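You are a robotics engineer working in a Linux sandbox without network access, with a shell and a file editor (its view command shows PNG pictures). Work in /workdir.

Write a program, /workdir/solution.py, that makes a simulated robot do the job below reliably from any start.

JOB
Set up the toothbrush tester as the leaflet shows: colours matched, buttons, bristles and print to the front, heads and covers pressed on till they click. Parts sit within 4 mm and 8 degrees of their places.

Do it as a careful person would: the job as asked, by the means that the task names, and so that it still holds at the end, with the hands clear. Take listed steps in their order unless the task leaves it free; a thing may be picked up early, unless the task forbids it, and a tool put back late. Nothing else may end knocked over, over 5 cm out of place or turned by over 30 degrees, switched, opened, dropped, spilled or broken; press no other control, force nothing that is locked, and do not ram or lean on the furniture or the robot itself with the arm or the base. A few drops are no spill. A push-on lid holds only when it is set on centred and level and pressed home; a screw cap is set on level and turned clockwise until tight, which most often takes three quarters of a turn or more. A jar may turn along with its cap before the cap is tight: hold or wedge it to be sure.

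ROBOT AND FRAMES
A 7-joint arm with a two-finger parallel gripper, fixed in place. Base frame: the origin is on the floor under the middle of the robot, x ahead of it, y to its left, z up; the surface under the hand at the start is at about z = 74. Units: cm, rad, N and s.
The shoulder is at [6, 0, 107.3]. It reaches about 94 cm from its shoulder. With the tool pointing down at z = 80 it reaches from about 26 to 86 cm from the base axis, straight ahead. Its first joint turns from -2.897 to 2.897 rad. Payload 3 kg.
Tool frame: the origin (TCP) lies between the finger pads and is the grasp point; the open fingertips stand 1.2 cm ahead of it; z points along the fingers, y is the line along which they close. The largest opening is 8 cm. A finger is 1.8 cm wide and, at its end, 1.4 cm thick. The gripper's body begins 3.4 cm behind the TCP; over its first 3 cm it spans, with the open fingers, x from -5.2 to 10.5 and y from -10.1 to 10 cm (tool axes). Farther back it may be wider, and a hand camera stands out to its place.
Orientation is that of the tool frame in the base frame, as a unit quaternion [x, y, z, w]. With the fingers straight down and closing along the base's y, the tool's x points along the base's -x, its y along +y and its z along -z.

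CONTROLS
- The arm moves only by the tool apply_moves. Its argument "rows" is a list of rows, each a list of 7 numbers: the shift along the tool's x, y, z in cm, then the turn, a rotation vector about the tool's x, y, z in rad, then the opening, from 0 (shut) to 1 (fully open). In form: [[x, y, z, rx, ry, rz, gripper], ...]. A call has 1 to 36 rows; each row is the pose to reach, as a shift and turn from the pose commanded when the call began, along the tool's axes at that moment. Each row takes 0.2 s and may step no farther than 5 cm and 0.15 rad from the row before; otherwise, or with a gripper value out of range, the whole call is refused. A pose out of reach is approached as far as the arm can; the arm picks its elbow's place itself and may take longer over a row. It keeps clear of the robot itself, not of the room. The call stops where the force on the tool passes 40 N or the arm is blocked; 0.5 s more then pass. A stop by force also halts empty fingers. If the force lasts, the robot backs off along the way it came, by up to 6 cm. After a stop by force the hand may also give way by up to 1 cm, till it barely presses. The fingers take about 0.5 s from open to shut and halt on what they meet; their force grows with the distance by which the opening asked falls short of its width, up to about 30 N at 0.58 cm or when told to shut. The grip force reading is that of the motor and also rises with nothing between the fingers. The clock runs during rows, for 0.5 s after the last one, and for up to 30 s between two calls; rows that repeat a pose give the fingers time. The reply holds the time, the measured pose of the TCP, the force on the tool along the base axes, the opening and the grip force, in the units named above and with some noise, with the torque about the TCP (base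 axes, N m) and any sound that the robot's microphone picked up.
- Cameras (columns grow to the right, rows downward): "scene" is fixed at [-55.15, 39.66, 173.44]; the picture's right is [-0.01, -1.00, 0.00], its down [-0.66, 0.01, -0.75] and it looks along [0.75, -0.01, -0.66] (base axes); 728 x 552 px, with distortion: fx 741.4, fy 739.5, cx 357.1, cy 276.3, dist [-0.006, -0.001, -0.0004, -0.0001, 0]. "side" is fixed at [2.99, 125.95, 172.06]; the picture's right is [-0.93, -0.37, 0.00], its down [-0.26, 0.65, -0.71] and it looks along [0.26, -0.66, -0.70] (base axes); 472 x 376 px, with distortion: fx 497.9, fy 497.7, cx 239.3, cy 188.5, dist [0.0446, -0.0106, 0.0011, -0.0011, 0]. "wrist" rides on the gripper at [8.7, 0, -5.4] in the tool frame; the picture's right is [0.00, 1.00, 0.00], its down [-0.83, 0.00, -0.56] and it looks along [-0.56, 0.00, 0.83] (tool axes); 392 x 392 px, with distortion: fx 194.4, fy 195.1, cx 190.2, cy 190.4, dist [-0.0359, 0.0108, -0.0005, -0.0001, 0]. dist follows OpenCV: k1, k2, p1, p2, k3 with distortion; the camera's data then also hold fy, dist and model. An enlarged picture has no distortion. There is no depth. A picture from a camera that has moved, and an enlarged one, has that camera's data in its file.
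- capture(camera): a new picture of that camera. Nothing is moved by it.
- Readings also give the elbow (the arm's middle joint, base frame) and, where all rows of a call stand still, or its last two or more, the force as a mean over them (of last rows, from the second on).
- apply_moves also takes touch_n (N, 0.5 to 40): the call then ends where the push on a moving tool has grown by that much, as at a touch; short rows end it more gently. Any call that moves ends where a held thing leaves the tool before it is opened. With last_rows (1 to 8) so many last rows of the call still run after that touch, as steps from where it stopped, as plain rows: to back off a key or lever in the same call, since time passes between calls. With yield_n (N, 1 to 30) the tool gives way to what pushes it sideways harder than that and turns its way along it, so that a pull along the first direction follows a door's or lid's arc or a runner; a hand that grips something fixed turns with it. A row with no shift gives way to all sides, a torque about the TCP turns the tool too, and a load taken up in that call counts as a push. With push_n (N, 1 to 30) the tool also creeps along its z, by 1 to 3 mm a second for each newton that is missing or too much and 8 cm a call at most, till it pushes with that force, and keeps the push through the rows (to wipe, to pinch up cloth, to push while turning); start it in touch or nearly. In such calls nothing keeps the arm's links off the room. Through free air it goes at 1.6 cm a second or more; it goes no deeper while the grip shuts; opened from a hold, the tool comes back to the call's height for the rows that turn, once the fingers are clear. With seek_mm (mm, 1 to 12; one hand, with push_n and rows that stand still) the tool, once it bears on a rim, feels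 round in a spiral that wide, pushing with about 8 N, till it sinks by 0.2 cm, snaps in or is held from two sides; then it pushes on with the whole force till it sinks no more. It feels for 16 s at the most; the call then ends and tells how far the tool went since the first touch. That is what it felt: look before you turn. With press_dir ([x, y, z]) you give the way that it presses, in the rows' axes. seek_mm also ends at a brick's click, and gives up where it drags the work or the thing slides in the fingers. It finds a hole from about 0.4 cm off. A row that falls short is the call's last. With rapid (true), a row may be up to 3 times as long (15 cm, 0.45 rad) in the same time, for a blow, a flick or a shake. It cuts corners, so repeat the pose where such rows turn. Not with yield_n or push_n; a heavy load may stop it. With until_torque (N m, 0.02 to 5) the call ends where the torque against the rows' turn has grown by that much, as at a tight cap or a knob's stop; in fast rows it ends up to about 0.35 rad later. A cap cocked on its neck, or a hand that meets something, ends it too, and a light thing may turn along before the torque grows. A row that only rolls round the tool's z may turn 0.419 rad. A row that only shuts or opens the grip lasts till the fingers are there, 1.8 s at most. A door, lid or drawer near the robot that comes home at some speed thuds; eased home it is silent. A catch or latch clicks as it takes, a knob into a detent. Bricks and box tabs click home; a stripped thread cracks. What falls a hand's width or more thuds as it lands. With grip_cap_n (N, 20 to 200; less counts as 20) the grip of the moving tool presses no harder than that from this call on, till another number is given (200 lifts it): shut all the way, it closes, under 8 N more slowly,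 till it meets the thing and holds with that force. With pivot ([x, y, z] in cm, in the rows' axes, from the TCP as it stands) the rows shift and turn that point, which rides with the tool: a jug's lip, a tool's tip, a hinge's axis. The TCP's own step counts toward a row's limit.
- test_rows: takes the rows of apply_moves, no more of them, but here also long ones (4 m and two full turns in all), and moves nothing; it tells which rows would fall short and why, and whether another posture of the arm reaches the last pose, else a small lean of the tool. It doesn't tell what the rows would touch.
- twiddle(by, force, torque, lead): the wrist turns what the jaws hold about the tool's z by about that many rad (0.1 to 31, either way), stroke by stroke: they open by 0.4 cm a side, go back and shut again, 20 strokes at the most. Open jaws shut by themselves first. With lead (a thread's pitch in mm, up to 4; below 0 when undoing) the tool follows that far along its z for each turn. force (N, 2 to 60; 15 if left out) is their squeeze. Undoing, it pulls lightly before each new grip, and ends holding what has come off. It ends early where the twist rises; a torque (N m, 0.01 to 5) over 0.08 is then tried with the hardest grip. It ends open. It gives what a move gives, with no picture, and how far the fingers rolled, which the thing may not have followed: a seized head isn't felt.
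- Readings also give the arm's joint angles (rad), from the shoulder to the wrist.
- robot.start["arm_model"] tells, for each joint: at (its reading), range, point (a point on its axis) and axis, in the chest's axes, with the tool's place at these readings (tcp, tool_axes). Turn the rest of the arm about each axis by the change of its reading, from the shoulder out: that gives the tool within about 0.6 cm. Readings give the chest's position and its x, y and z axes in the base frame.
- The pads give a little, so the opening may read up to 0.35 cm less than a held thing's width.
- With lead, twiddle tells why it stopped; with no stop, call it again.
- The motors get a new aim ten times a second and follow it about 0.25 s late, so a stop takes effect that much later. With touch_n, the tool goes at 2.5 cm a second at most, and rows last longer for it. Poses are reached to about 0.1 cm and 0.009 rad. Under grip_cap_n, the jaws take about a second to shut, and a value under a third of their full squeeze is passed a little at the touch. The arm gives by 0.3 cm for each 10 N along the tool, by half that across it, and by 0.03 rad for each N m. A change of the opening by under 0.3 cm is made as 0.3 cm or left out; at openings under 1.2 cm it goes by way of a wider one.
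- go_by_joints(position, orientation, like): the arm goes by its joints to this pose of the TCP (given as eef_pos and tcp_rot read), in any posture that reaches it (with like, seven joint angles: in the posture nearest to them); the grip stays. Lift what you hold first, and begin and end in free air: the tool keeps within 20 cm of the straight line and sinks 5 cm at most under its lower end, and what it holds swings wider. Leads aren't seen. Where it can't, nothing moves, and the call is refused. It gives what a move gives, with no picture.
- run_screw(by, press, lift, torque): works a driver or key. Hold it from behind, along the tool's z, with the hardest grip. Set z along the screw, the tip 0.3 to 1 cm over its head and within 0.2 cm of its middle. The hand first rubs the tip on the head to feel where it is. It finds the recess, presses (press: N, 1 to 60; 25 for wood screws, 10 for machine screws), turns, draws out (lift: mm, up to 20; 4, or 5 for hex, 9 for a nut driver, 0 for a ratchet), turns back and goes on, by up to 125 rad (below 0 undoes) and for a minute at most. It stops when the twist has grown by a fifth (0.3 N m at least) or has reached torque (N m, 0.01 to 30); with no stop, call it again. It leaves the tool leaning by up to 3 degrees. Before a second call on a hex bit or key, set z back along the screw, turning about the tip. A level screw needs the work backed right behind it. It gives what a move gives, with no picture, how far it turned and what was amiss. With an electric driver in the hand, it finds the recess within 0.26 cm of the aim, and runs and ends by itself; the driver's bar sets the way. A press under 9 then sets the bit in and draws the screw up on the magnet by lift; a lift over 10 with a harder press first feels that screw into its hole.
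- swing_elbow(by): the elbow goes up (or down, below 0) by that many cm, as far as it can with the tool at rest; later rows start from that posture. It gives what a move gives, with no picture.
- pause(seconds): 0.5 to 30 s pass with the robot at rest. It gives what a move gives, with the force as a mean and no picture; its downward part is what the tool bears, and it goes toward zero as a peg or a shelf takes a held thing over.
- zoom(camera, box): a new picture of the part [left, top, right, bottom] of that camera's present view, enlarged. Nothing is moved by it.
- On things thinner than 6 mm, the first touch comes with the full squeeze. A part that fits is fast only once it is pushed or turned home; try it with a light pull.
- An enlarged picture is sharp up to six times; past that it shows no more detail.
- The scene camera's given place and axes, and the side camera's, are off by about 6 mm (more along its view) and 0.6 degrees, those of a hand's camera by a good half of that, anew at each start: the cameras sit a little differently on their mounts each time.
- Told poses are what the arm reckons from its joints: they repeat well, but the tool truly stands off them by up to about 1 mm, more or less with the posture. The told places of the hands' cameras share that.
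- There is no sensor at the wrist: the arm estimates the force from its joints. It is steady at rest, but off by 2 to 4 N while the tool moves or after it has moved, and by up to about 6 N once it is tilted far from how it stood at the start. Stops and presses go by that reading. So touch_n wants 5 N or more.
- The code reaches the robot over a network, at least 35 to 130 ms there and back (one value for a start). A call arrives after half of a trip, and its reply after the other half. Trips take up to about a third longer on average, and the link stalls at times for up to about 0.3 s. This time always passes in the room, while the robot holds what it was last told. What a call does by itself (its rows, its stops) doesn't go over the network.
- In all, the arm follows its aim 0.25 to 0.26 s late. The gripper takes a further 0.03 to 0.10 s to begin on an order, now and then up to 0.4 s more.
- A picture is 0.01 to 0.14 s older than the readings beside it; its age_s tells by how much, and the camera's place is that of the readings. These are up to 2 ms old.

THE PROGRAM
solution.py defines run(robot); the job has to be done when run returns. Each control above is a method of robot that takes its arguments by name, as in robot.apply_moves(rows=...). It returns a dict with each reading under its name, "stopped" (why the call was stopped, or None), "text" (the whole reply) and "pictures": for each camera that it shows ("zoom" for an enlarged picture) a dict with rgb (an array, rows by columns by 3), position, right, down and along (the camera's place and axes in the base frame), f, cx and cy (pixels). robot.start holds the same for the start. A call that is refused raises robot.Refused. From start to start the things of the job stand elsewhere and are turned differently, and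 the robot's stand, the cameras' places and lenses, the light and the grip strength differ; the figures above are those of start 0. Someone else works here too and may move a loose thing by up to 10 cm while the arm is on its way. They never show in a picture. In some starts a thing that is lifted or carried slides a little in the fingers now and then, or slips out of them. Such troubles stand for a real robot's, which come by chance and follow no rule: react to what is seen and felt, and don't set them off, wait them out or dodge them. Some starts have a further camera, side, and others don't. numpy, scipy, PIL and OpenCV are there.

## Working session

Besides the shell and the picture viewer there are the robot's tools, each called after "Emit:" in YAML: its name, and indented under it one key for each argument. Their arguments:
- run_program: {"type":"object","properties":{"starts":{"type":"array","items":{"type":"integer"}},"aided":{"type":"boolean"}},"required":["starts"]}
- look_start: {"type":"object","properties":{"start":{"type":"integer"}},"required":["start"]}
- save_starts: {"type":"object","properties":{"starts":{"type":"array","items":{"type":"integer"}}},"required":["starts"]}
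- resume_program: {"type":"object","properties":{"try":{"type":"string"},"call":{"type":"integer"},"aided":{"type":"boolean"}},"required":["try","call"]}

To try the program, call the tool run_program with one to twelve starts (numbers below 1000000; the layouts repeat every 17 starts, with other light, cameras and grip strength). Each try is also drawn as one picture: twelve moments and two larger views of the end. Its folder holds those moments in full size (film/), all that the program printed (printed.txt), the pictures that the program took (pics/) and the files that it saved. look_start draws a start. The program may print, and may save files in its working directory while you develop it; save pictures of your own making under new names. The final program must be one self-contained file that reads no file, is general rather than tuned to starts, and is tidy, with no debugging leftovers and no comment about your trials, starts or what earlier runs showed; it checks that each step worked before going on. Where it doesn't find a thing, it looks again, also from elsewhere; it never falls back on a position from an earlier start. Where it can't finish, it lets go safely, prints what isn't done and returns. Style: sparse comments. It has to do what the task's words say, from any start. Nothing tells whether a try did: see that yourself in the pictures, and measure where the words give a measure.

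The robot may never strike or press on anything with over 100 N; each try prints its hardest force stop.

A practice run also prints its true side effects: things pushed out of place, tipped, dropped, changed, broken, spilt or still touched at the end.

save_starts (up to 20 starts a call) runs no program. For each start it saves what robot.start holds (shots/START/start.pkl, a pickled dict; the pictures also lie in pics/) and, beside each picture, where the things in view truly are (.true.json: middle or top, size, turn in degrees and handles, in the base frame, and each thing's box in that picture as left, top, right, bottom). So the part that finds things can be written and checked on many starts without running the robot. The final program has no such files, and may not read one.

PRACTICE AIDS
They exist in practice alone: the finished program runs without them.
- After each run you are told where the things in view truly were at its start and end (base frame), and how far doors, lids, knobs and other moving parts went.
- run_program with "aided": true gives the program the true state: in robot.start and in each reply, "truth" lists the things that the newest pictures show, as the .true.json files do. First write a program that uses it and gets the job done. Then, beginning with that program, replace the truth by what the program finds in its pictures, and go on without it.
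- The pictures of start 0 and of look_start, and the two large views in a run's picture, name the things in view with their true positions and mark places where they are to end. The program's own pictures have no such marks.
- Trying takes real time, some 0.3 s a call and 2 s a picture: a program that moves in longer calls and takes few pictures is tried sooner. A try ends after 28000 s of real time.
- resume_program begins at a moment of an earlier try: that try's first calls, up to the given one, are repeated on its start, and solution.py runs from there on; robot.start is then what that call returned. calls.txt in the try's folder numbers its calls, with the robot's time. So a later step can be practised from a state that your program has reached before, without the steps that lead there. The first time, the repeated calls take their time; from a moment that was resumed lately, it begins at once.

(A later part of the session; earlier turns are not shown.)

```bash
cd /workdir && cat src/7_*.py
```

```text
# ---------------------------------------------------------------- planning

HOVER = 6.0
LOW = 4.7                       # a load is carried at least this high over the table
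NOTHING = np.zeros((1, 3))      # stands for no surface at all
SYMMETRY = {"cradle": 2, "cover": 4}


@dataclass(eq=False)
class Grasp:
    T: np.ndarray       # the tool's pose in the thing's frame
    width: float
    cost: float = 0.0
    play: float = 1.8   # how much wider the fingers stand as they come down
    skew: float = 0.0   # how far the hand must lean across the thing to reach it

    def tool(self, T):
        return T @ self.T @ pose(R=turn(self.skew * X))

    def akin(self, other):
        """Whether both hold the same corner of the card, with each finger on the same face."""
        return self.T[0, 3] * other.T[0, 3] > 0 and self.T[:3, 1] @ other.T[:3, 1] > 0


def level(tool):
    return lean_of(tool) > 1.5


def backed(tool, distance):
    """Where the hand comes from: from above, or from behind if it is level."""
    return shifted(tool, distance * (-tool[:3, 2] if level(tool) else Z))


def grasps(points, yaws, tilts, width, cost=0.0):
    return [Grasp(pose(point, down(yaw, tilt)), width, cost + 0.05 * k)
            for k, point in enumerate(points) for yaw in yaws for tilt in tilts]


FRONT, BACK = -np.pi / 2, np.pi / 2
TILTS = (0, -0.25, 0.25, -0.5, 0.5)
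ASIDE = (0, -0.5, 0.5, -1, 1, -1.57, 1.57, -2.3, 2.3, 3.14)
GRASPS = {
    "cradle": [grasp for yaw, width in ((FRONT, 4.0), (BACK, 4.0), (0, 4.8), (np.pi, 4.8)) for grasp in
               grasps([(0, 0, 2.2), (0, 0, 2.55)], [yaw], TILTS + (-0.8, 0.8), width, 0.01 * width)
               + grasps([turn(yaw * Z) @ (-1.4, 0, 2.3)], [yaw], (0.55, 0.65, 0.8), width)],
    "handle": [grasp for a in ASIDE for grasp in grasps([(0, 0, 12)], [FRONT + a], TILTS, 2.35, 0.3 * abs(a))],
    "head": [grasp for a in ASIDE for grasp in grasps([(0, 0, 4.9)], [FRONT + a], TILTS, 0.9, 0.3 * abs(a))],
    "cover": grasps([(0, 0, 1.6), (0, 0, 1.9)], (FRONT, BACK, 0, np.pi), TILTS, 1.9),
    "card": [grasp for side in (-1, 1) for way, cost in ((1, 0), (-1, 2.5)) for grasp in
             grasps([(9.0 * side, 0, 13.0)], [0 if side * way > 0 else np.pi],
                    -way * np.array([0, 0.3, 0.6, 0.97, 1.08, 1.2]), 0.3, cost)],
}
# Where a lying part is taken: heights along its axis, and how far above that axis.
LYING = {"cradle": ((2.45, 1.7, 1.1), (0, 0.7, 1.4)), "handle": ((11.3, 9.5), (0.1, 0.45, 0.8)),
         "head": ((4.9,), (0.4, 0.7, 0.95)), "cover": ((1.5, 1.0), (0.45, 0.8))}


def grasps_for(part):
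    """The ways to take a part as it rests."""
    R = part.T[:3, :3]
    if R[2, 2] > 0.8 or part.kind == "card":
        return GRASPS[part.kind]
    heights, lifts = LYING[part.kind]
    size = np.ptp(part.shape.vertices, axis=0)
    if part.kind in ROUND:
        across = [(unit(np.cross(R[:, 2], Z)), 2.45 if part.kind == "handle" else 0.9, heights)]
        if part.kind == "head":
            across.append((unit(R[:, 2] * (1, 1, 0)), size[2], (size[2] / 2,)))
    else:
        across = [(R[:, k], size[k], heights if k < 2 else (size[k] / 2,)) for k in range(3) if abs(R[2, k]) < 0.35]
    found = []
    for axis, width, heights in across:
        for y in (axis, -axis):
            z = -unit(Z - y * y[2])
            axes = np.c_[np.cross(y, z), y, z]
            found += [Grasp(inverse(part.T) @ pose(apply(part.T, height * Z) - lift * z, axes @ turn(tilt * Y)),
                            width, 0.05 * k + 0.3 * lift)
                      for k, height in enumerate(heights) for lift in lifts for tilt in np.arange(-0.45, 0.8, 0.15)]
    return found


def hand_boxes(opening):
    """Lowest and highest (x, |y|, z) of boxes round the hand, in the tool frame. The first three are a finger."""
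    h = opening / 2
    return np.array([[(-0.95, h, -1.1), (0.95, h + 1.45, 1.22)],
                     [(-1.1, h + 0.4, -2.0), (1.1, h + 2.2, -0.6)],
                     [(-1.3, h + 0.4, -3.4), (1.3, h + 2.9, -2.0)],
                     [(-3.3, -3.3, -11), (3.3, 10.3, -3.4)],
                     [(-5.3, -2.3, -9), (10.6, 2.3, -3.4)],
                     [(-5.5, -5.5, -30), (5.5, 5.5, -11)]])


def box_gap(points, low, high):
    """The least distance from the points to a box; it is negative if one lies inside."""
    out = np.array([np.maximum(a - column, column - b) for column, a, b in zip(points.T, low, high)])
    deepest = out.max(0).min(initial=np.inf)
    return deepest if deepest < 0 else np.sqrt((np.maximum(out, 0) ** 2).sum(0).min(initial=np.inf))


class Planner:
    """Finds grasps and paths that the arm reaches and that keep clear of the things on the table."""

    def __init__(self, arm, table):
        self.arm, self.table = arm, table

    def surfaces(self, *but):
        return np.vstack([NOTHING] + [apply(thing.T, thing.shape.skin) for thing in self.table.known(*but)])

    def clearance(self, T, opening, surfaces, load=None, thinner=0.3):
        """The least gap from the hand, or from a load (thing, its pose in the tool frame), to these surfaces
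        and the table. The fingers, whose shape is known best, count as somewhat thinner."""
        local = apply(inverse(T), surfaces[norm(surfaces - T[:3, 3]) < 34])
        folded = np.c_[local[:, 0], abs(local[:, 1]), local[:, 2]]
        gaps = []
        for i, (low, high) in enumerate(hand_boxes(opening)):
            corners = apply(T, box(*zip(low * (1, 0, 1) - high * Y, high)))
            gaps.append(min(box_gap(folded, low, high), self.table.gap(corners)) + thinner * (i < 3))
        if load:
            thing, grip = load
            corners = thing.shape.vertices
            gaps += [box_gap(apply(inverse(grip), local), corners.min(0), corners.max(0)),
                     thing.points(T @ grip)[:, 2].min() - TABLE]
        return min(gaps)

    def elbow_room(self, T, surfaces, drift=0.0):
        """The least gap from the wrist and forearm to these surfaces. It counts as small where the elbow
        or the wrist is stretched, and as negative beyond the arm's reach."""
        joints = self.arm.solve(T)
        if joints is None:
            return -1.0
        centres, radii = self.arm.limbs(joints)
        gaps = np.minimum(self.table.gap(centres[:, None]), cdist(centres, surfaces).min(1)) - radii - drift
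        return min(*gaps, 10 + 9 * joints[1], 8 * joints[3] - 2.9, 1.6 + 8 * abs(joints[5]), 20 - 10 * abs(joints[4]))

    def reachable(self, T, surfaces, drift=0.0):
        return self.elbow_room(T, surfaces, drift) > 1.5

    def risk(self, part, T, grasp, surfaces):
        """What it costs that the arm comes near other things as it comes down on the part, were that at T."""
        tool, opening = grasp.tool(T), grasp.width + grasp.play
        own = apply(inverse(grasp.T), part.shape.skin)
        if min(box_gap(np.c_[own[:, 0], abs(own[:, 1]), own[:, 2]], *b) for b in hand_boxes(opening)[3:]) < 0.3:
            return np.inf
        hand = np.inf
        for distance in (0, 1.5, 3.5, HOVER):
            hand = min(hand, self.clearance(backed(tool, distance), opening, surfaces))
            if hand <= 0.42:
                return np.inf
        stations = [tool, backed(tool, HOVER)] + [shifted(tool, 30 * Z)] * int(level(tool))
        arm = min(self.elbow_room(station, surfaces) for station in stations)
        return 0.3 * max(0.7 - hand, 0) + 0.3 * max(4.5 - arm, 0) if arm > 1.5 else np.inf

    def takes(self, part, *ignored, among=None):
        """The grasps with which the hand gets at the part where it is."""
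        surfaces, found = self.surfaces(part, *ignored), []
        for grasp in grasps_for(part) if among is None else among:
            options = [grasp, replace(grasp, play=0.9, cost=grasp.cost + 0.7)]
            if part.kind == "card" and part.T[2, 2] > 0.99:
                options += [replace(grasp, skew=skew, cost=grasp.cost + 5) for skew in (-0.06, 0.06, -0.13, 0.13)]
            for option in options:
                risk = self.risk(part, part.T, option, surfaces)
                if risk < np.inf:
                    found.append(replace(option, cost=option.cost + risk))
                    break
        return [grasp for grasp in found if not grasp.skew] or found

    def link(self, part, options, targets, check=None):
        """The best of the grasps that serves at one of the targets, given as (pose, cost), with that pose."""
        if not options or not targets:
            return None
        surfaces, holds = self.surfaces(part), np.array([grasp.T for grasp in options])
        tools = np.array([T for T, _ in targets])[:, None] @ holds
        costs = (lean_of(tools) ** 2 + lean_of(part.T @ holds) ** 2 + [0.3 * part.mishaps(hold) for hold in holds]
                 + 0.04 * abs(wrap(twist_of(tools) - self.arm.bearing(tools) - np.pi))
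                 + np.add.outer([cost for _, cost in targets], [grasp.cost for grasp in options]))
        lowest = (tools[..., 2, :3] @ box((-5.3, 10.6), (0,), (-3.4,)).T).min(-1) + tools[..., 2, 3]
        costs[(lean_of(tools) > 1.45) | (lowest < TABLE + 0.4)] = np.inf
        least, best = np.inf, None
        for i, k in zip(*np.unravel_index(np.argsort(costs, axis=None, kind="stable"), costs.shape)):
            if costs[i, k] >= least:
                break
            grasp, target = options[k], targets[i][0]
            total = costs[i, k] + self.risk(part, target, Grasp(grasp.T, grasp.width), surfaces)
            if total < least and (check is None or check(grasp, target)):
                least, best = total, (grasp, target)
        return best

    def room(self, part, T, surfaces):
        """The gap round the part, were it at T."""
        corners = part.shape.vertices
        return box_gap(apply(inverse(T), surfaces), corners.min(0), corners.max(0))

    def free_spots(self, part, surfaces):
        """A few roomy and a few handy spots on the table, with their costs. Handy ones are near the part and
        well away from the table's edge."""
        spots = apply(self.table.plinth.T, box(np.arange(-39, 40, 3), np.arange(-18, 16, 3), (0,)))
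        around = lathe((0, 4))[::4]
        spots = spots[self.table.bare((spots[:, None] + around).reshape(-1, 3)).reshape(len(spots), -1).all(1)]
        room = np.minimum(cdist(spots[:, :2], surfaces[:, :2]).min(1), 13)
        strain = np.interp(norm(spots[:, :2]), (36, 46, 58, 80), (1.5, 0, 0, 1.2))
        costs = ((0.04 + 0.008 * part.size) * (13 - room) + strain + 0.02 * norm((spots - part.middle())[:, :2])
                 + np.interp(self.table.inset(spots), (0, 12, 15, 40), (2.4, 0, 0, 1.2)))
        chosen = []
        for ranking, count, apart in ((4 * strain - room, 5, 8), (costs, 10, 4)):
            for k in np.argsort(ranking):
                if room[k] > 4 and len(chosen) < count and all(norm(spots[k] - spots[i]) > apart for i in chosen):
                    chosen.append(k)
        return [(spots[k], costs[k]) for k in chosen]

    def stopovers(self, part):
        """Poses on free spots of the table, with their costs, from which the part is easier to take."""
        surfaces = self.surfaces(part)
        tips = [(0.4, 1)] if part.kind in SYMMETRY else []
        if tips and part.T[2, 2] < -0.5:
            tips += [(1.57, 2), (2.2 if part.kind == "cover" else 1.95, 2.5)]
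        rests = [(np.eye(3), 0.0)] + [(turn(tip * axis), cost) for tip, cost in tips for axis in (X, -X, Y, -Y)]
        if part.T[2, 2] < 0.8 and part.kind != "card":
            rests.append((part.T[:3, :3], 5))
        found = []
        for spot, toll in self.free_spots(part, surfaces):
            for R, cost in rests:
                for yaw in np.arange(12) * np.pi / 6:
                    T = part.resting(turn(yaw * Z) @ R)
                    T = shifted(T, (spot - part.middle(T)) * (1, 1, 0))
                    if self.room(part, T, surfaces) > 2 and self.table.bears(part, T):
                        found.append((T, cost + toll + (0 if part.faced else angle(T[:3, 1], spot * (1, 1, 0)))))
        return found

    def obstacles(self, part):
        """A grasp that only loose parts are in the way of, and those parts."""
        loose = [other for other in self.table.known(part) if other.kind in ROUND and not other.done]
        choices = [(grasp, [other for other in loose if self.hinders(other, other.T, part, grasp)])
                   for grasp in self.takes(part, *loose)]
        return min(choices, key=lambda choice: len(choice[1]) + choice[0].cost, default=(None, []))

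    def hinders(self, other, T, part, grasp):
        alone = self.risk(part, part.T, grasp, NOTHING)
        return self.risk(part, part.T, grasp, apply(T, other.shape.skin)) > alone + 0.4

    def ways_apart(self, part):
        """The tops of a small part, and shifts for it: the shortest after which the hand gets at it, then those
        that give it the most room."""
        surfaces, skin, middle = self.surfaces(part), apply(part.T, part.shape.skin), part.middle()
        ends = np.array_split(skin[np.argsort(-skin @ part.T[:3, 2])], 1 + (part.kind in ROUND and part.T[2, 2] < 0.8))
        tops = [end[end[:, 2] > end[:, 2].max() - 0.1].mean(0) for end in ends]
        others = surfaces[surfaces[:, 2] > skin[:, 2].min() + 0.2]

        def rooms(way, shares):
            return [self.room(part, shifted(part.T, t * way), others) for t in shares]

        def frees(way):
            start, *later = rooms(way, np.linspace(0, 1, 9))
            return (min(later) > min(start, 0.6) - 0.2 and self.table.inset(middle + way) > 5
                    and all(self.takes(replace(part, T=shifted(part.T, t * way)), part) for t in (0.75, 1)))

        def ways(*lengths):
            return [way for length in lengths for way in lathe((0, length))[::2]
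                    if self.table.bears(part, shifted(part.T, way))]

        def toll(way):
            return 2 * max(norm((middle + way)[:2]) - 80, 0) - sum(rooms(way, (0.2, 0.5, 1)))

        return tops, list(islice(filter(frees, ways(3, 5, 8, 12)), 4)) + sorted(ways(4.5), key=toll)[:3]

    def ways_off(self, card):
        """The middle of a card that rests on other things, and the shifts that best bring it down on the table."""
        top, surfaces, heights = card.middle() + 0.15 * Z, self.surfaces(card), card.points()[:, 2]
        surfaces, axes = surfaces[surfaces[:, 2] < heights.max()], turn(yaw_of(card.T) * Z)

        def under(way):
            return (abs((surfaces - top - way) @ axes[:, :2]) < (10.6, 7.6)).all(1)

        def toll(way):
            swept = np.any([under(t * way) for t in np.linspace(0, 1, 6)], 0) & ~under(0)
            inset = self.table.inset(top + way)
            return (swept @ np.where(surfaces[:, 2] > heights.min(), 1, 0.05) + under(way).sum() + norm(way)
                    + inset + 30 * max(8 - inset, norm((top + way)[:2]) - 80, 0))

        ways = lathe(*[(TABLE + 0.5 - top[2], distance) for distance in range(4, 23, 3)])[::2]
        return [top], sorted(ways, key=toll)[:5]

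    def way_out(self, part):
        """Where to set the shut fingertips on a part that is hemmed in, and the shift that draws it clear."""
        surfaces = self.surfaces(part)
        tops, ways = self.ways_off(part) if part.kind == "card" else self.ways_apart(part)
        hands = [down(self.arm.bearing(part.T) + np.pi + aside, tilt)
                 for tilt in (0, -0.15, 0.15, -0.4, 0.4, -0.65, 0.65)
                 for aside in sorted(np.arange(-11, 13) * np.pi / 12, key=abs)]
        hands.sort(key=lambda R: part.mishaps(inverse(part.T) @ pose(R=R)))
        for margin, way, top, R in product((0.9, 0.3), ways, tops, hands):
            edges = box((-0.9, 0.9), (0,), (1.2,)) @ R.T
            edges = edges[edges[:, 2] < edges[:, 2].min() + 0.3]
            for lead in (0, 0.4, 0.8)[:1 + len(edges)]:
                tool = pose(top + lead * unit(way) - edges.mean(0), R)
                stations = [shifted(tool, d) for d in (0 * Z, way, way * (0.5, 0.5, 0), 1.5 * Z, HOVER * Z)]
                if (all(self.clearance(T, 0, surfaces, thinner=margin) > margin + 0.25 for T in stations)
                        and all(self.reachable(T, surfaces) for T in stations)):
                    return tool, way * (1, 1, 0)
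        return None

    def way_to_edge(self, card, options):
        """Poses by which a flat card slides to where the hand can take it by a corner that juts over the edge."""
        edge, surfaces = self.table.edge, self.surfaces(card)
        face = pose(R=turn(np.sign(card.T[2, 1]) * np.pi / 2 * X)) @ pose(-7 * Z)
        us, vs, yaws = np.arange(-62, 63, 2), np.arange(2, 62, 2), np.arange(24) * np.pi / 12
        spots, low = box(us, vs, (0,)), apply(inverse(edge), surfaces[surfaces[:, 2] < TABLE + 0.5])
        gaps = np.array([cdist(*(p @ turn(yaw * Z)[:, :2] / (10, 7) for p in (spots, low)), "chebyshev").min(1) - 1
                         for yaw in yaws])
        places = apply(edge, spots)
        open_ground = (self.table.bare(places) | (norm(places - card.middle()) < 15)) & (spots[:, 1] > 3)
        toll = np.where(open_ground & (norm(places[:, :2]) < 83), 1 + 100 * np.maximum(0.2 - gaps, 0), np.inf)
        toll = toll.reshape(len(yaws), len(us), len(vs))
        toll[:, [0, -1]] = toll[:, :, [0, -1]] = np.inf

        def laid(k, i, j, inset=0.0):
            return edge @ standing(us[i], vs[j] + inset, 0.15, yaws[k]) @ face

        here, steps = inverse(edge) @ card.T @ inverse(face), box(*[(-1, 0, 1)] * 3).astype(int)
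        start = round(yaw_of(here) / yaws[1]) % len(yaws), abs(us - here[0, 3]).argmin(), abs(vs - here[1, 3]).argmin()
        cost = np.full(toll.shape, np.inf)
        cost[start] = 0
        for _ in range(100):
            reached = ndimage.grey_erosion(cost, structure=-0.3 * norm(steps).reshape(3, 3, 3), mode="wrap")
            cost = np.minimum(cost, reached + toll)
        for k, i in zip(*np.unravel_index(np.argsort(cost[:, :, 1], axis=None), cost.shape[:2])):
            if not cost[k, i, 1] < 400:
                return []
            moved = laid(k, i, 1, inset=0.7)
            jutting = [grasp for grasp in options if self.table.gap(grasp.tool(moved)[None, :3, 3]) > 1.5]
            if any(self.risk(card, moved, grasp, surfaces) < 0.3 for grasp in jutting):
                cells = [np.array([k, i, 1])]
                while tuple(cells[-1]) != start:
                    around = (cells[-1] + steps) % cost.shape
                    cells.append(around[np.argmin(cost[tuple(around.T)] + 0.3 * norm(steps))])
                return [laid(*cell) for cell in cells[-2::-1] or cells]

    def stroke(self, card, way):
        """Poses of the open fingertips on the card's middle that take it along as much of the way as they can."""
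        surfaces, best = self.surfaces(card), []

        def clear(T):
            return self.clearance(shifted(T, 0.3 * Z), 8, surfaces) > 0.7 and self.reachable(T, surfaces)

        for yaw in np.arange(24) * np.pi / 12:
            tools = [pose(card.middle(T) + 1.35 * Z, down(yaw_of(T) + yaw)) for T in [card.T, *way]]
            best = max(best, list(takewhile(clear, tools)), key=len)
        return best

    def low_road(self, goal, opening, load):
        """Stations that lead low along a line before the plinth, and then up beside the goal."""
        arm, plinth, surfaces = self.arm, self.table.plinth.T, self.surfaces(load[0])
        for distance in range(8, 15):
            for tilt in (0, 0.12, 0.25):
                top = pose(goal[:3, 3] - distance * plinth[:3, 1], down(yaw_of(plinth) + FRONT, tilt))
                foot = shifted(top, (TABLE + LOW - load[0].points(top @ load[1])[:, 2].min()) * Z)
                corner = shifted(foot, (arm.aim - foot)[:3, 3] @ plinth[:3, 0] * plinth[:3, 0])
                poses = [corner] + arm.line(corner, foot, 2.0) + arm.line(foot, top, 2.0)
                if (all(self.clearance(T, opening, surfaces, load) > 2.05 for T in poses)
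                        and all(self.reachable(T, surfaces, drift=4) for T in poses[::-3])):
                    return corner, foot, top
        return ()

    def path(self, goal, opening, load=None):
        """Two stations, over the start and over the goal, drawn in where the arm's reach is short."""
        arm, start = self.arm, self.arm.aim
        surfaces = self.surfaces(*(load or ())[:1])
        if not self.reachable(goal, surfaces):
            return None
        ends = start, goal
        needs = [min(1.5, self.clearance(T, opening, surfaces, load) - 0.15) for T in ends]
        near = norm(goal[:2, 3] - start[:2, 3]) < 3 and norm(rotvec(inverse(start) @ goal)) < 0.3

        def clear(poses, need):
            return all(self.clearance(T, opening, surfaces, load) >= need for T in poses)

        @cache
        def station(end, height, pull):
            T = ends[end]
            over = shifted(T, (height - T[2, 3]) * Z - pull * turn(arm.bearing(T) * Z) @ X)
            leg = arm.line(T, over, 1.5)
            if np.allclose(over, T) or all(self.reachable(T, surfaces) for T in leg[::-5]) and clear(leg, needs[end]):
                return over
            return None

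        heights = np.r_[start[2, 3], goal[2, 3], np.arange(TABLE + 8, TABLE + 60, 2.5)]
        options = product(heights, (0, 6, 14, 24), (0, 6, 14, 24))
        for height, *pulls in sorted(options, key=lambda o: abs(o[0] - start[2, 3]) + abs(o[0] - goal[2, 3])
                                     - 0.1 * o[0] + 1.5 * (o[1] + o[2])):
            first, second = (station(end, height, pull) for end, pull in enumerate(pulls))
            if first is None or second is None:
                continue
            across = arm.line(first, second, 2.0)
            if near and clear(across, min(needs)):
                return first, second
            if load and min(load[0].points(T @ load[1])[:, 2].min() for T in across) < TABLE + LOW - 0.2:
                continue
            if clear(across, 2.0) and all(self.reachable(T, surfaces, drift=4) for T in across[::-3]):
                return first, second
        return None
```

```bash
cd /workdir && sed -n 1,320p src/8_*.py
```

```text
# ---------------------------------------------------------------- the job

ENTRY = {"cradle": 0.7, "handle": 1.0, "head": 1.8, "cover": 1.8, "card": 1.8}     # how deep a part goes on
CLICKING = ("head", "cover")
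PLAY = {    # how far a thing that takes a part may be from where it was last seen
    "plinth": (0.3, 0.3, 0.05, 0, 0, 0.01), "cradle": (0.1, 0.1, 0.02, 0, 0, 0.02),
    "handle": (0.2, 0.2, 0.02, 0.015, 0.015, 0.03), "head": (0.3, 0.3, 0.02, 0.01, 0.01, 0.08),
}
TRIES = 10


class Job:
    def __init__(self, robot):
        self.arm = Arm(robot)
        self.eye = Eye(self.arm)
        self.table = Table()
        self.planner = Planner(self.arm, self.table)
        self.plinth = self.table.plinth
        self.first_bearing = self.arm.bearing(self.arm.at)
        self.held = self.grip = None        # the part in the hand, and its pose in the tool frame
        self.attempts = 0                   # to mount it with this grip

    # ------------------------------------------------------------ moving

    def go(self, goal):
        """Takes the tool to a pose by a clear path; tells whether there was one."""
        arm = self.arm
        stations = self.planner.path(goal, max(arm.opening, arm.width), self.held and (self.held, self.grip))
        if stations is None:
            return False
        arrived = (arm.through(stations) and arm.raise_elbow()
                   and (np.allclose(stations[-1], goal) or arm.through([goal])))
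        self.check_grip()
        if not arrived:
            raise Trouble("the arm was stopped on its way")
        return True

    def reach(self, goal, what):
        if not (self.go(goal) or self.go(shifted(self.arm.aim, 8 * Z)) and self.go(goal)):
            raise Trouble(f"there is no way to {what}")

    def withdraw(self):
        """Rises clear of everything and takes a plain posture, from wherever the arm has got to."""
        arm = self.arm
        bearing = arm.bearing(arm.at)
        height = TABLE + (50 if self.held else 40)
        plain = pose((55 * np.cos(bearing), 55 * np.sin(bearing), height), down(bearing + np.pi))
        arm.through([shifted(arm.at, 3 * Z)])
        self.check_grip()
        if not self.go(plain):
            arm.through([shifted(arm.at, max(0, height - arm.at[2, 3]) * Z)])
            arm.by_joints(plain, arm.solve(plain))
            self.check_grip()
        if not self.held:
            arm.width = 8

    def check_grip(self):
        part = self.held
        if part:
            part.T = self.arm.at @ self.grip
            if self.arm.opening < 0.1:
                self.held, part.T, part.lost, part.fallen, part.refuted = None, None, part.T, True, ()
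                raise Trouble(f"the {part.name} slipped out")

    def held_grasp(self):
        return Grasp(inverse(self.grip), self.arm.opening)

    def let_go(self):
        arm = self.arm
        arm.follow([shifted(arm.aim, (arm.at[2, 3] - arm.aim[2, 3]) * Z)])
        arm.jaws(arm.opening + (2.6 if self.held and self.held.kind == "head" else 1.7), 4)
        self.held = None
        arm.shift(HOVER * Z, 0.8)

    def view_from(self, target, yaw, elevation, distance):
        station = self.eye.station(target, yaw, elevation, distance)
        surfaces, load = self.planner.surfaces(self.held), self.held and (self.held, self.grip)
        return self.planner.clearance(station, 8, surfaces, load) > 2 and self.go(station)

    def views_of(self, thing, margin, count):
        """Close pictures of a thing from several sides."""
        middle, distance, views = thing.middle(), 16 + 0.6 * thing.size, []
        for aside, elevation in ((0.7, 1.05), (-0.7, 1.05), (0, 1.45), (1.7, 1.15), (-1.7, 1.15), (0, 0.8), (3.1, 1.3)):
            yaw = np.arctan2(middle[1], middle[0]) + np.pi + aside
            if len(views) < count and any(self.view_from(middle, yaw, elevation, distance + d) for d in (0, 8, 18, 30)):
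                views.append(self.eye.shoot(thing.points(), margin))
        if len(views) < 2:
            raise Trouble(f"the camera does not get at the {thing.name}")
        return views

    # ------------------------------------------------------------ looking round

    def find_plinth(self):
        for swing in (0.3, 1.0, -0.4, 1.7, -1.1, 2.4):
            bearing = np.clip(self.first_bearing - swing * np.copysign(1, self.first_bearing), -2.2, 2.2)
            middle = np.array([55 * np.cos(bearing), 55 * np.sin(bearing), TABLE])
            if self.view_from(middle, bearing + np.pi, 1.35, 46):
                if self.table.seek([self.eye.wide()], self.plinth, middle, 45):
                    return
        raise Trouble("the plinth was not found")

    def overview(self, wider=False):
        """Wide pictures of the table round the plinth."""
        T, front = self.plinth.T, yaw_of(self.plinth.T) + FRONT
        spots = [((-36, 0, 0), 1.33, 44), ((-14, 0, 0), 1.33, 42), ((0, 29, 13), 0.75, 52), ((10, 0, 0), 1.33, 42),
                 ((30, 0, 0), 1.33, 44)]
        if wider:
            spots = [((u, v, 0), 1.2, 45) for u, v in ((48, -5), (25, 18), (0, 12), (-25, 18), (-50, 5), (0, -12))]
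        views = []
        for target, elevation, distance in spots:
            if any(self.view_from(apply(T, target), front, elevation, distance + more) for more in (0, 7)):
                views.append(self.eye.wide(self.held.pieces() if self.held else ()))
        if not views:
            raise Trouble("the camera does not get over the table")
        return views

    def calibrate(self, wide):
        top, front = apply(self.plinth.T, 3 * Z), yaw_of(self.plinth.T) + FRONT
        views = []
        for aside, elevation, distance in ((0, 1.5, 27), (-1.5, 1.35, 30), (1.4, 1.35, 30), (0.8, 1.0, 29),
                                           (-0.7, 1.1, 36), (0, 0.85, 28)):
            if self.view_from(top, front + aside, elevation, distance):
                views.append(self.eye.shoot(self.plinth.points(), 1.0))
        if len(views) < 4 or self.eye.calibrate(views + wide, self.plinth) > 0.6:
            raise Trouble("the camera could not be calibrated")
        if not any(self.table.read_labels(view) for view in views[::-1]):
            raise Trouble("the labels could not be read")

    def prepare(self):
        self.arm.through([shifted(self.arm.at, max(0, TABLE + 40 - self.arm.at[2, 3]) * Z)])
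        self.find_plinth()
        views = self.overview()
        if not self.table.seek(views, self.plinth, self.plinth.T[:3, 3], 20):
            raise Trouble("the plinth was lost from sight")
        self.table.seek(views, self.table.leaflet, self.plinth.T[:3, 3], 60)
        self.calibrate(views)
        self.take_stock(views)

    def take_stock(self, views):
        if self.table.take_stock(views, self.held):
            for part in self.table.take_stock(views + self.overview(wider=True), self.held):
                part.fallen, part.refuted = not part.fallen, ()

    def survey(self):
        """Looks anew where everything is, and whether what was mounted is still in its place."""
        self.withdraw()
        views, before = self.overview(), self.plinth.T
        self.table.follow(views, self.plinth, before[:3, 3], 14)
        for part in self.table.parts:
            if part.done or part.clicked:
                part.T = self.plinth.T @ inverse(before) @ part.T
        for part in reversed(self.table.parts[:-1]):
            bears = any(other.base is part and other.done for other in self.table.parts)
            if part.done and not bears and missing(views, part):
                self.attempt(self.confirm, part)
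        self.take_stock(views)

    # ------------------------------------------------------------ looking closely

    def sight(self, thing, slack, reach, starts=None, frame=None):
        """Measures a thing's pose anew in an enlarged picture; tells whether it was where it should be."""
        view = self.eye.shoot(thing.points(), reach)
        found = best_fit([view], thing, starts or [thing.T], slack, reach, self.table.known(), frame)
        if found.share > 0.5:
            thing.T = found.T
        return found.share > 0.5

    def sight_below(self, part, examined):
        """Measures the part under the open hand. The card is seen edge-on, so only its place across shows."""
        if part.kind == "card":
            return self.sight(part, (0.02, 0.3, 0.02, 0, 0, 0.03), 0.6, frame=part.T @ pose(7 * Z))
        if examined:
            return self.sight(part, (0.3, 0.3, 0, 0, 0, 0.03), 0.6)
        return self.sight(part, FLAT, 0.6, likenesses(part, part.T))

    def sight_held(self):
        """Measures how the part sits between the fingers; tells whether that is sure."""
        self.check_grip()
        part, tool = self.held, self.arm.at
        card = part.kind == "card"
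        for far in (False, True, False):
            view = self.eye.shoot(part.points(), 4 if far else 0.8, held=True)
            found = fit_held(view, part, tool, self.grip, self.arm.opening, self.table.known(), far)
            if found.share > 0.55:
                part.T, self.grip = found.T, inverse(tool) @ found.T
            if found.share > 0.8 and not far or card:
                break
        return found.share > (0.9 if card else 0.55)

    def examine(self, part):
        """Measures the whole pose of a part from several sides."""
        views = self.views_of(part, 3, 3 if part.fallen or part.kind != "card" else 2)
        found = fit(views, part, part.T, (1, 1, 0.2, 0.02, 0.02, 0.1), 1.0, self.table.known())
        if part.kind == "card" and found.share > 0.7:
            part.T = found.T
        elif not self.table.settle(views, part):
            part.refuted += (part.middle(),)
            raise Trouble(f"the {part.name} is not where it seemed to be")
        if part.kind == "card":
            self.table.tell_front(views, part)

    # ------------------------------------------------------------ taking parts

    def goal(self, part):
        yaw = yaw_of(part.base.T if part.kind == "cover" else self.plinth.T)
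        return standing(*apply(part.base.T, part.seat), yaw)

    def goals(self, part):
        count = SYMMETRY.get(part.kind, 1)
        return [(self.goal(part) @ standing(0, 0, 0, 2 * np.pi * k / count), 0.0) for k in range(count)]

    def serving(self, card):
        """The grasps with which the card can be mounted."""
        return [grasp for grasp in GRASPS["card"] if self.planner.link(card, [grasp], self.goals(card))]

    def second_grasp(self, card, grasp, T):
        """A grasp that serves for mounting the card, and to which the hand can turn as the card stands at T."""
        surfaces = self.planner.surfaces(card)

        def turns_to(other, _):
            return all(self.arm.solve(tool) is not None and self.planner.clearance(tool, 1, surfaces) > 1
                       for tool in self.arm.line(T @ grasp.T, T @ other.T))

        return self.planner.link(card, list(filter(grasp.akin, self.serving(card))), [(T, 0)], turns_to)

    def route(self, part, options, direct=True):
        """Chooses a grasp and where to bring the part with it: to its place, or else to a stopover."""
        planner, goals, verdicts = self.planner, self.goals(part), {}

        def in_sight(grasp, _):
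            return part.kind not in CLICKING or lean_of(grasp.T) < 0.6

        def helps(grasp, T):
            if part.kind == "card":
                return self.second_grasp(part, grasp, T)
            if not direct or T[2, 2] < 0.8 and norm(T[2, :3] - part.T[2, :3]) > 0.1:
                return True
            if id(T) not in verdicts:
                moved = replace(part, T=T)
                steep = [other for other in grasps_for(moved) if lean_of(other.T) < 1.45]
                serving = planner.takes(moved, part, among=steep)
                upright = [(other, cost) for other, cost in stopovers if other[2, 2] > 0.8 > T[2, 2]]
                verdicts[id(T)] = planner.link(part, serving, goals, in_sight) or planner.link(part, serving, upright)
            return verdicts[id(T)]

        choice = direct and part.faced and planner.link(part, options, goals, in_sight)
        if choice:
            return choice
        stopovers = planner.stopovers(part)
        return planner.link(part, options, stopovers, helps)

    def approach(self, part, direct):
        """Brings the open hand over the part and gives the grasp."""
        examined = part.fallen or part.kind == "card"
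        if examined:
            self.examine(part)
        for _ in range(5):
            choice = self.route(part, self.planner.takes(part), direct)
            if choice:
                grasp, believed, shunned = choice[0], part.T, part.shunned
                self.arm.width, part.shunned = min(grasp.width + grasp.play, 8), (*shunned, grasp.T)
                if not self.go(backed(grasp.tool(part.T), HOVER)):
                    continue
                if level(self.arm.at):
                    return grasp
                if self.sight_below(part, examined):
                    change, part.shunned = inverse(believed) @ part.T, shunned
                    if norm(change[:3, 3]) < 0.6 and norm(rotvec(change)) < 0.2:
                        return grasp
                    continue
            elif examined and direct:
                self.free(part)
            self.examine(part)
            examined = True
        raise Trouble(f"the hand does not get at the {part.name}")

    def free(self, part):
        """Makes room round a part that the hand does not get at."""
        if part.kind == "card" and abs(part.T[2, 1]) > 0.7:
            self.shift_card(part)
            raise Trouble("the card had to be slid, and wants a new look")
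        choice = part.kind != "card" and self.planner.way_out(part)
        if choice:
            return self.drag(part, *choice)
        grasp, others = self.planner.obstacles(part)
        if not others:
            raise Trouble(f"the {part.name} is hemmed in")
        for other in others:
            self.take(other, direct=False)
            self.put_aside(lambda _, T: not self.planner.hinders(other, T, part, grasp))

    def drag(self, part, tool, way):
        """Draws a part into the open with the shut fingertips on its top."""
        arm = self.arm
        arm.jaws(0)
        self.reach(shifted(tool, HOVER * Z), f"the {part.name}")
        part.shunned += (inverse(part.T) @ tool,)
        if not arm.trim(shifted(tool, 0.6 * Z), 0.5, touch_n=9):
            raise Trouble(f"the fingers did not get down to the {part.name}")
        arm.trim(shifted(tool, -0.1 * Z), 0.15)
        arm.press(arm.line(arm.aim, shifted(arm.aim, way), 0.3), push_n=8)
        arm.shift(HOVER * Z, 0.5)
        part.T, part.fallen = shifted(part.T, 0.7 * way), True

    def shift_card(self, card):
        """Moves a lying card on: off what it rests on, or else to the table's edge."""
        if self.table.edge is None:
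            raise Trouble("the table's edge was not found")
        if card.middle()[2] < TABLE + 0.6:
            self.slide(card)
        elif choice := self.planner.way_out(card):
            self.drag(card, *choice)
        else:
            raise Trouble("the card is hemmed in")
        card.lost = card.T

    def slide(self, card):
        """Slides a card that lies flat towards the table's edge, with the open fingertips on its face."""
```

```bash
cd /workdir && sed -n 321,640p src/8_*.py
```

```text
        arm = self.arm
        serving = self.serving(card)
        options = [grasp for grasp in GRASPS["card"] if any(map(grasp.akin, serving))]
        tools = self.planner.stroke(card, self.planner.way_to_edge(card, options))
        if len(tools) < 2:
            raise Trouble("there is no way to slide the card to the table's edge")
        arm.jaws(8)
        self.reach(shifted(tools[0], HOVER * Z), "the card")
        arm.trim(shifted(tools[0], -0.3 * Z), 0.3, touch_n=7)
        for T in tools[1:]:
            arm.press(arm.line(arm.aim, shifted(T, (arm.aim[2, 3] - T[2, 3]) * Z), 0.7), push_n=8)
        arm.shift(HOVER * Z, 0.5)
        card.T = tools[-1] @ inverse(tools[0]) @ card.T

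    def take(self, part, direct=True):
        arm = self.arm
        if part.T is None:
            raise Trouble(f"the {part.name} was not found")
        grasp = self.approach(part, direct)
        tool = grasp.tool(part.T)
        arm.trim(backed(tool, HOVER - 0.5))
        there = arm.trim(tool, 0.5, touch_n=9)
        if there:
            arm.jaws(0, 5)
        if not there or arm.opening < 0.1 or abs(arm.opening - grasp.width) > 0.55:
            part.shunned += (grasp.T,)
            arm.jaws(grasp.width + grasp.play)
            arm.through([backed(arm.aim, HOVER)], 1.0)
            raise Trouble(f"the fingers did not get round the {part.name}")
        part.refuted, self.attempts = (), 0
        self.lift(part, grasp)

    def lift(self, part, grasp):
        """Takes up the part that the fingers have shut on; they have centred it between them."""
        off = inverse(grasp.tool(part.T)) @ self.arm.at
        self.held, self.grip = part, inverse(grasp.T @ pose(off[:3, 3] * (1, 0, 1), turn(rotvec(off) * Y)))
        if grasp.skew:
            self.draw_in(part, grasp)
        self.arm.shift((2.5 if part.kind in SYMMETRY else HOVER) * Z, 0.8)

    def draw_in(self, card, grasp):
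        """Slides the card with its holder into reach and sets it upright, as it binds in the slot if it leans."""
        holder = self.table.holders["card"]
        way = -np.sign(card.T[:3, 1] @ card.T[:3, 3]) * card.T[:3, 1]
        for distance in 21 * abs(grasp.skew) + np.array([1.7, 1.5]):
            self.arm.trim(shifted(card.T @ inverse(self.grip), distance * way), 0.15)
        if holder.T is not None:
            holder.T = shifted(holder.T, distance * way)

    def deliver(self, part):
        """Mounts the held part, or takes it anew where the grip does not serve for that."""
        sure = self.sight_held() or self.attempts == 1
        choice = self.route(part, [self.held_grasp()], sure and self.attempts < 3)
        self.attempts += 1
        if choice is None:
            raise Trouble(f"there is no way to bring the {part.name} to its place")
        target = choice[1]
        if norm(target[:3, 3] - self.goal(part)[:3, 3]) > 0.01:
            self.set_down(part, target)
            if part.kind == "card":
                self.regrip(part, target)
            else:
                self.let_go()
        elif part.kind == "card":
            self.mount_card(part)
        else:
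            self.mount(part, inverse(self.goal(part)) @ target)

    def set_down(self, part, T):
        """Lowers the held part onto the table."""
        arm = self.arm
        self.reach(shifted(T, HOVER * Z) @ inverse(self.grip), f"set the {part.name} down")
        self.sight_held()
        arm.trim(shifted(T, 2 * Z) @ inverse(self.grip), 0.5, touch_n=9)
        arm.trim(shifted(T, -1.0 * Z) @ inverse(self.grip), 0.15, touch_n=7)
        self.check_grip()
        part.fallen = True

    def regrip(self, card, T):
        """Turns the loosened fingers on the standing card to a grasp that serves for mounting."""
        arm = self.arm
        grasp, _ = self.second_grasp(card, self.held_grasp(), T)
        arm.jaws(0.9, 6)
        arm.trim(T @ grasp.T, 0.5)
        arm.jaws(0, 5)
        card.T, self.attempts = T, 1
        self.lift(card, grasp)

    def put_aside(self, check=None):
        """Stands the held part on a free spot."""
        part = self.held
        choice = self.planner.link(part, [self.held_grasp()], self.planner.stopovers(part), check)
        if choice is None:
            raise Trouble(f"there is no room to set the {part.name} down")
        self.set_down(part, choice[1])
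        self.let_go()

    # ------------------------------------------------------------ mounting parts

    def aim(self, part):
        self.sight_held()
        base = part.base
        slack = np.add(PLAY[base.kind], (0, 0, 0.2 * lean_of(self.arm.at) ** 2, 0, 0, 0))
        if not self.sight(base, slack, 0.5):
            if base is not self.plinth:
                self.confirm(base)
            raise Trouble(f"the {base.name} was not seen where it was")

    def short_of(self, part):
        return (self.arm.at @ self.grip)[2, 3] - self.goal(part)[2, 3]

    def feel(self):
        """Lets the tool feel round for the opening under the part."""
        self.arm.press([self.arm.aim] * 3, push_n=10, seek_mm=4)
        self.check_grip()

    def push(self, limit, home):
        """Pushes down in small steps, up to a force; tells whether the part went home."""
        for _ in range(14):
            if home() or self.arm.force[2] > limit:
                break
            self.arm.shift(-0.2 * Z, 0.07)
        return home()

    def clicked(self):
        return any("snap" in sound or "click" in sound for sound in self.arm.sounds)

    def mount(self, part, twist):
        arm, entry, clicks = self.arm, ENTRY[part.kind], part.kind in CLICKING

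        def tool(rise):
            return shifted(self.goal(part) @ twist, rise * Z) @ inverse(self.grip)

        def entered():
            return self.short_of(part) < (1.1 if clicks else 0.3)

        # A light part would bounce far from a height, so it stays low for as long as it can.
        if self.short_of(part) < -6:
            for station in self.planner.low_road(tool(entry + 2.2), arm.opening, (part, self.grip)):
                self.go(station)
            self.sight_held()
            self.reach(tool(entry + 2.2), f"bring the {part.name}")
        else:
            self.reach(tool(HOVER), f"bring the {part.name}")
            self.aim(part)
        for attempt in range(4):
            arm.trim(tool(entry + 1.2))
            self.aim(part)
            arm.trim(tool(entry + 0.35), 0.4)
            arm.sounds.clear()
            if arm.trim(tool(-0.4), 0.12, touch_n=11) or not entered():
                self.sight_held()
            if not entered() and (attempt or not clicks):
                self.feel()
            if entered():
                break
            arm.shift((entry + 1.2 - self.short_of(part)) * Z, 0.3)
        else:
            self.attempts += 1
            raise Trouble(f"the {part.name} did not go on")
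        if clicks:
            self.push(33, lambda: self.clicked() or self.short_of(part) < -0.4)
            part.clicked = self.clicked()
        else:
            self.push(14, lambda: self.short_of(part) < 0.2)
        self.let_go()
        self.confirm(part)

    def press_top(self, part):
        """Presses a head or cover home with the shut fingertips."""
        arm = self.arm
        top = apply(part.T, part.shape.vertices[:, 2].max() * Z)
        arm.jaws(0)
        self.reach(pose(top + 4.2 * Z, down(yaw_of(self.plinth.T) + FRONT)), f"press on the {part.name}")
        arm.sounds.clear()
        arm.shift(-4.5 * Z, 0.15, touch_n=8)
        self.push(45, self.clicked)
        part.clicked, firm = self.clicked(), arm.force[2] > 40
        arm.shift(HOVER * Z, 0.8)
        arm.jaws(4)
        self.confirm(part, firm)

    def straighten(self, head):
        """Turns a head on its handle, a little too far and back, which leaves the handle midway in its play."""
        arm, hold, spin = self.arm, GRASPS["head"][0], self.askew(head)
        arm.width = hold.width + hold.play
        self.reach(shifted(head.T @ hold.T, HOVER * Z), f"the {head.name}")
        if arm.trim(head.T @ hold.T, 0.5, touch_n=9):
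            arm.jaws(0, 5)
            for back in (spin + np.copysign(0.08, spin), spin):
                arm.trim(head.T @ standing(0, 0, 0, -back) @ hold.T)
        self.let_go()
        self.confirm(head)

    def mount_card(self, card):
        """Dips the corner under the hand into the slot, draws it to the slot's end and swings the rest in."""
        arm, depth, lean, inset = self.arm, ENTRY["card"], 0.13, 1.2
        side = np.sign(inverse(self.grip)[0, 3])

        def tool(lean, inset, dip):
            mouth = pose(((10 - inset) * side, 0, depth), turn(lean * side * Y))
            return self.goal(card) @ mouth @ pose((-10 * side, 0, -dip)) @ inverse(self.grip)

        def dipped():
            return apply(self.goal(card), depth * Z)[2] - apply(arm.at @ self.grip, 10 * side * X)[2]

        self.reach(tool(lean, inset, -HOVER), "bring the card")
        self.aim(card)
        for _ in range(3):
            arm.trim(tool(lean, inset, -1.5), 0.4, touch_n=9)
            self.aim(card)
            arm.trim(tool(lean, inset, 0.9), 0.1, touch_n=6)
            if dipped() < 0.6:
                self.feel()
            if dipped() > 0.6:
                break
        else:
            arm.shift(HOVER * Z, 0.4)
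            self.attempts += 2
            raise Trouble("the card did not find the slot")
        across = self.goal(card)[:3, 1]
        beside = (arm.at[:3, 3] - tool(lean, inset, 0.9)[:3, 3]) @ across * across
        for T in [tool(lean, inset, 0.9)] + [tool(share * lean, -0.25, 0.9) for share in (1, 0.6, 0.3, 0)]:
            arm.trim(shifted(T, beside), 0.15)
        arm.trim(shifted(tool(0, -0.1, depth + 0.3), beside), 0.12, touch_n=7)
        self.check_grip()
        self.let_go()
        self.confirm(card)

    def seated(self, part):
        goal = self.goal(part)
        middle = part.shape.vertices[:, 2].max() / 2 * Z
        return norm(apply(part.T, middle) - apply(goal, middle)) < 0.38 and norm(rotvec(inverse(goal) @ part.T)) < 0.13

    def askew(self, part):
        """How far a head's bristles are turned from the front; a few degrees count as nothing."""
        spin = wrap(yaw_of(part.T) - yaw_of(self.goal(part)))
        return spin if part.kind == "head" and abs(spin) > 0.1 else 0

    def confirm(self, part, pressed=False):
        """Checks in pictures that the part sits in its place."""
        part.T, part.done, part.fallen = self.goal(part), False, True
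        spins = np.arange(24) * np.pi / 12 if part.kind == "head" else (0,)
        starts = [part.T @ standing(0, 0, 0, spin) for spin in spins]
        seen = part.kind != "card" and self.sight(part, (0.3, 0.3, 0.1, 0.01, 0.01, 0.05), 0.4, starts)
        if not (seen and self.seated(part)):
            part.T = self.goal(part)
            starts = [T @ pose(rise * Z, turn(lean * X))
                      for T in starts for rise in (0, 0.7) for lean in (0, -0.04, 0.04)]
            views = self.views_of(part, 1, 3)
            found = best_fit(views, part, starts, (0.5, 0.5, 0.3, 0.05, 0.05, 0.1), 0.7, self.table.known())
            if found.share < 0.5:
                part.clicked = False
                raise Trouble(f"the {part.name} is not in its place")
            part.T = found.T
            if part.kind == "card" and part.lost is not None:
                self.table.tell_front(views, part)
        part.clicked = part.clicked or pressed and self.seated(part)
        part.done = part.clicked and not self.askew(part) if part.kind in CLICKING else self.seated(part)
        part.fallen = not part.done

    def perched(self, part):
        """Whether a head or cover is on its base, so that it only wants pressing or turning."""
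        return (part.kind in CLICKING and part.T is not None and not self.held
                and norm(part.T[:3, 3] - self.goal(part)[:3, 3]) < 1.2 and part.T[2, 2] > 0.97)

    # ------------------------------------------------------------ the whole

    def attempt(self, step, *arguments):
        """Runs a step; tells whether it got through."""
        try:
            step(*arguments)
        except (Trouble, self.arm.robot.Refused, ValueError, cv2.error) as trouble:
            print(trouble)
            return False
        return True

    def due(self):
        """The next part in the leaflet's order that can still be mounted."""
        return next((part for part in self.table.parts
                     if not part.done and part.tries < TRIES and (part.base is self.plinth or part.base.done)), None)

    def advance(self, part):
        part.tries += 1
        if self.held and self.held is not part:
            self.put_aside()
        if self.perched(part):
            return self.straighten(part) if self.askew(part) else self.press_top(part)
        if not self.held:
            self.take(part)
        self.deliver(part)

    def work(self):
        if any(self.attempt(self.prepare) for _ in range(3)):
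            while part := self.due():
                if not (self.attempt(self.advance, part) and self.due()):
                    self.attempt(self.survey)
        for _ in range(3):
            if self.held and not self.attempt(self.put_aside):
                self.attempt(self.survey)
        left = [part.name for part in self.table.parts if not part.done]
        if left:
            self.attempt(self.withdraw)
        print("not done: " + ", ".join(left) if left else "the tester is set up")


def run(robot):
    Job(robot).work()
```

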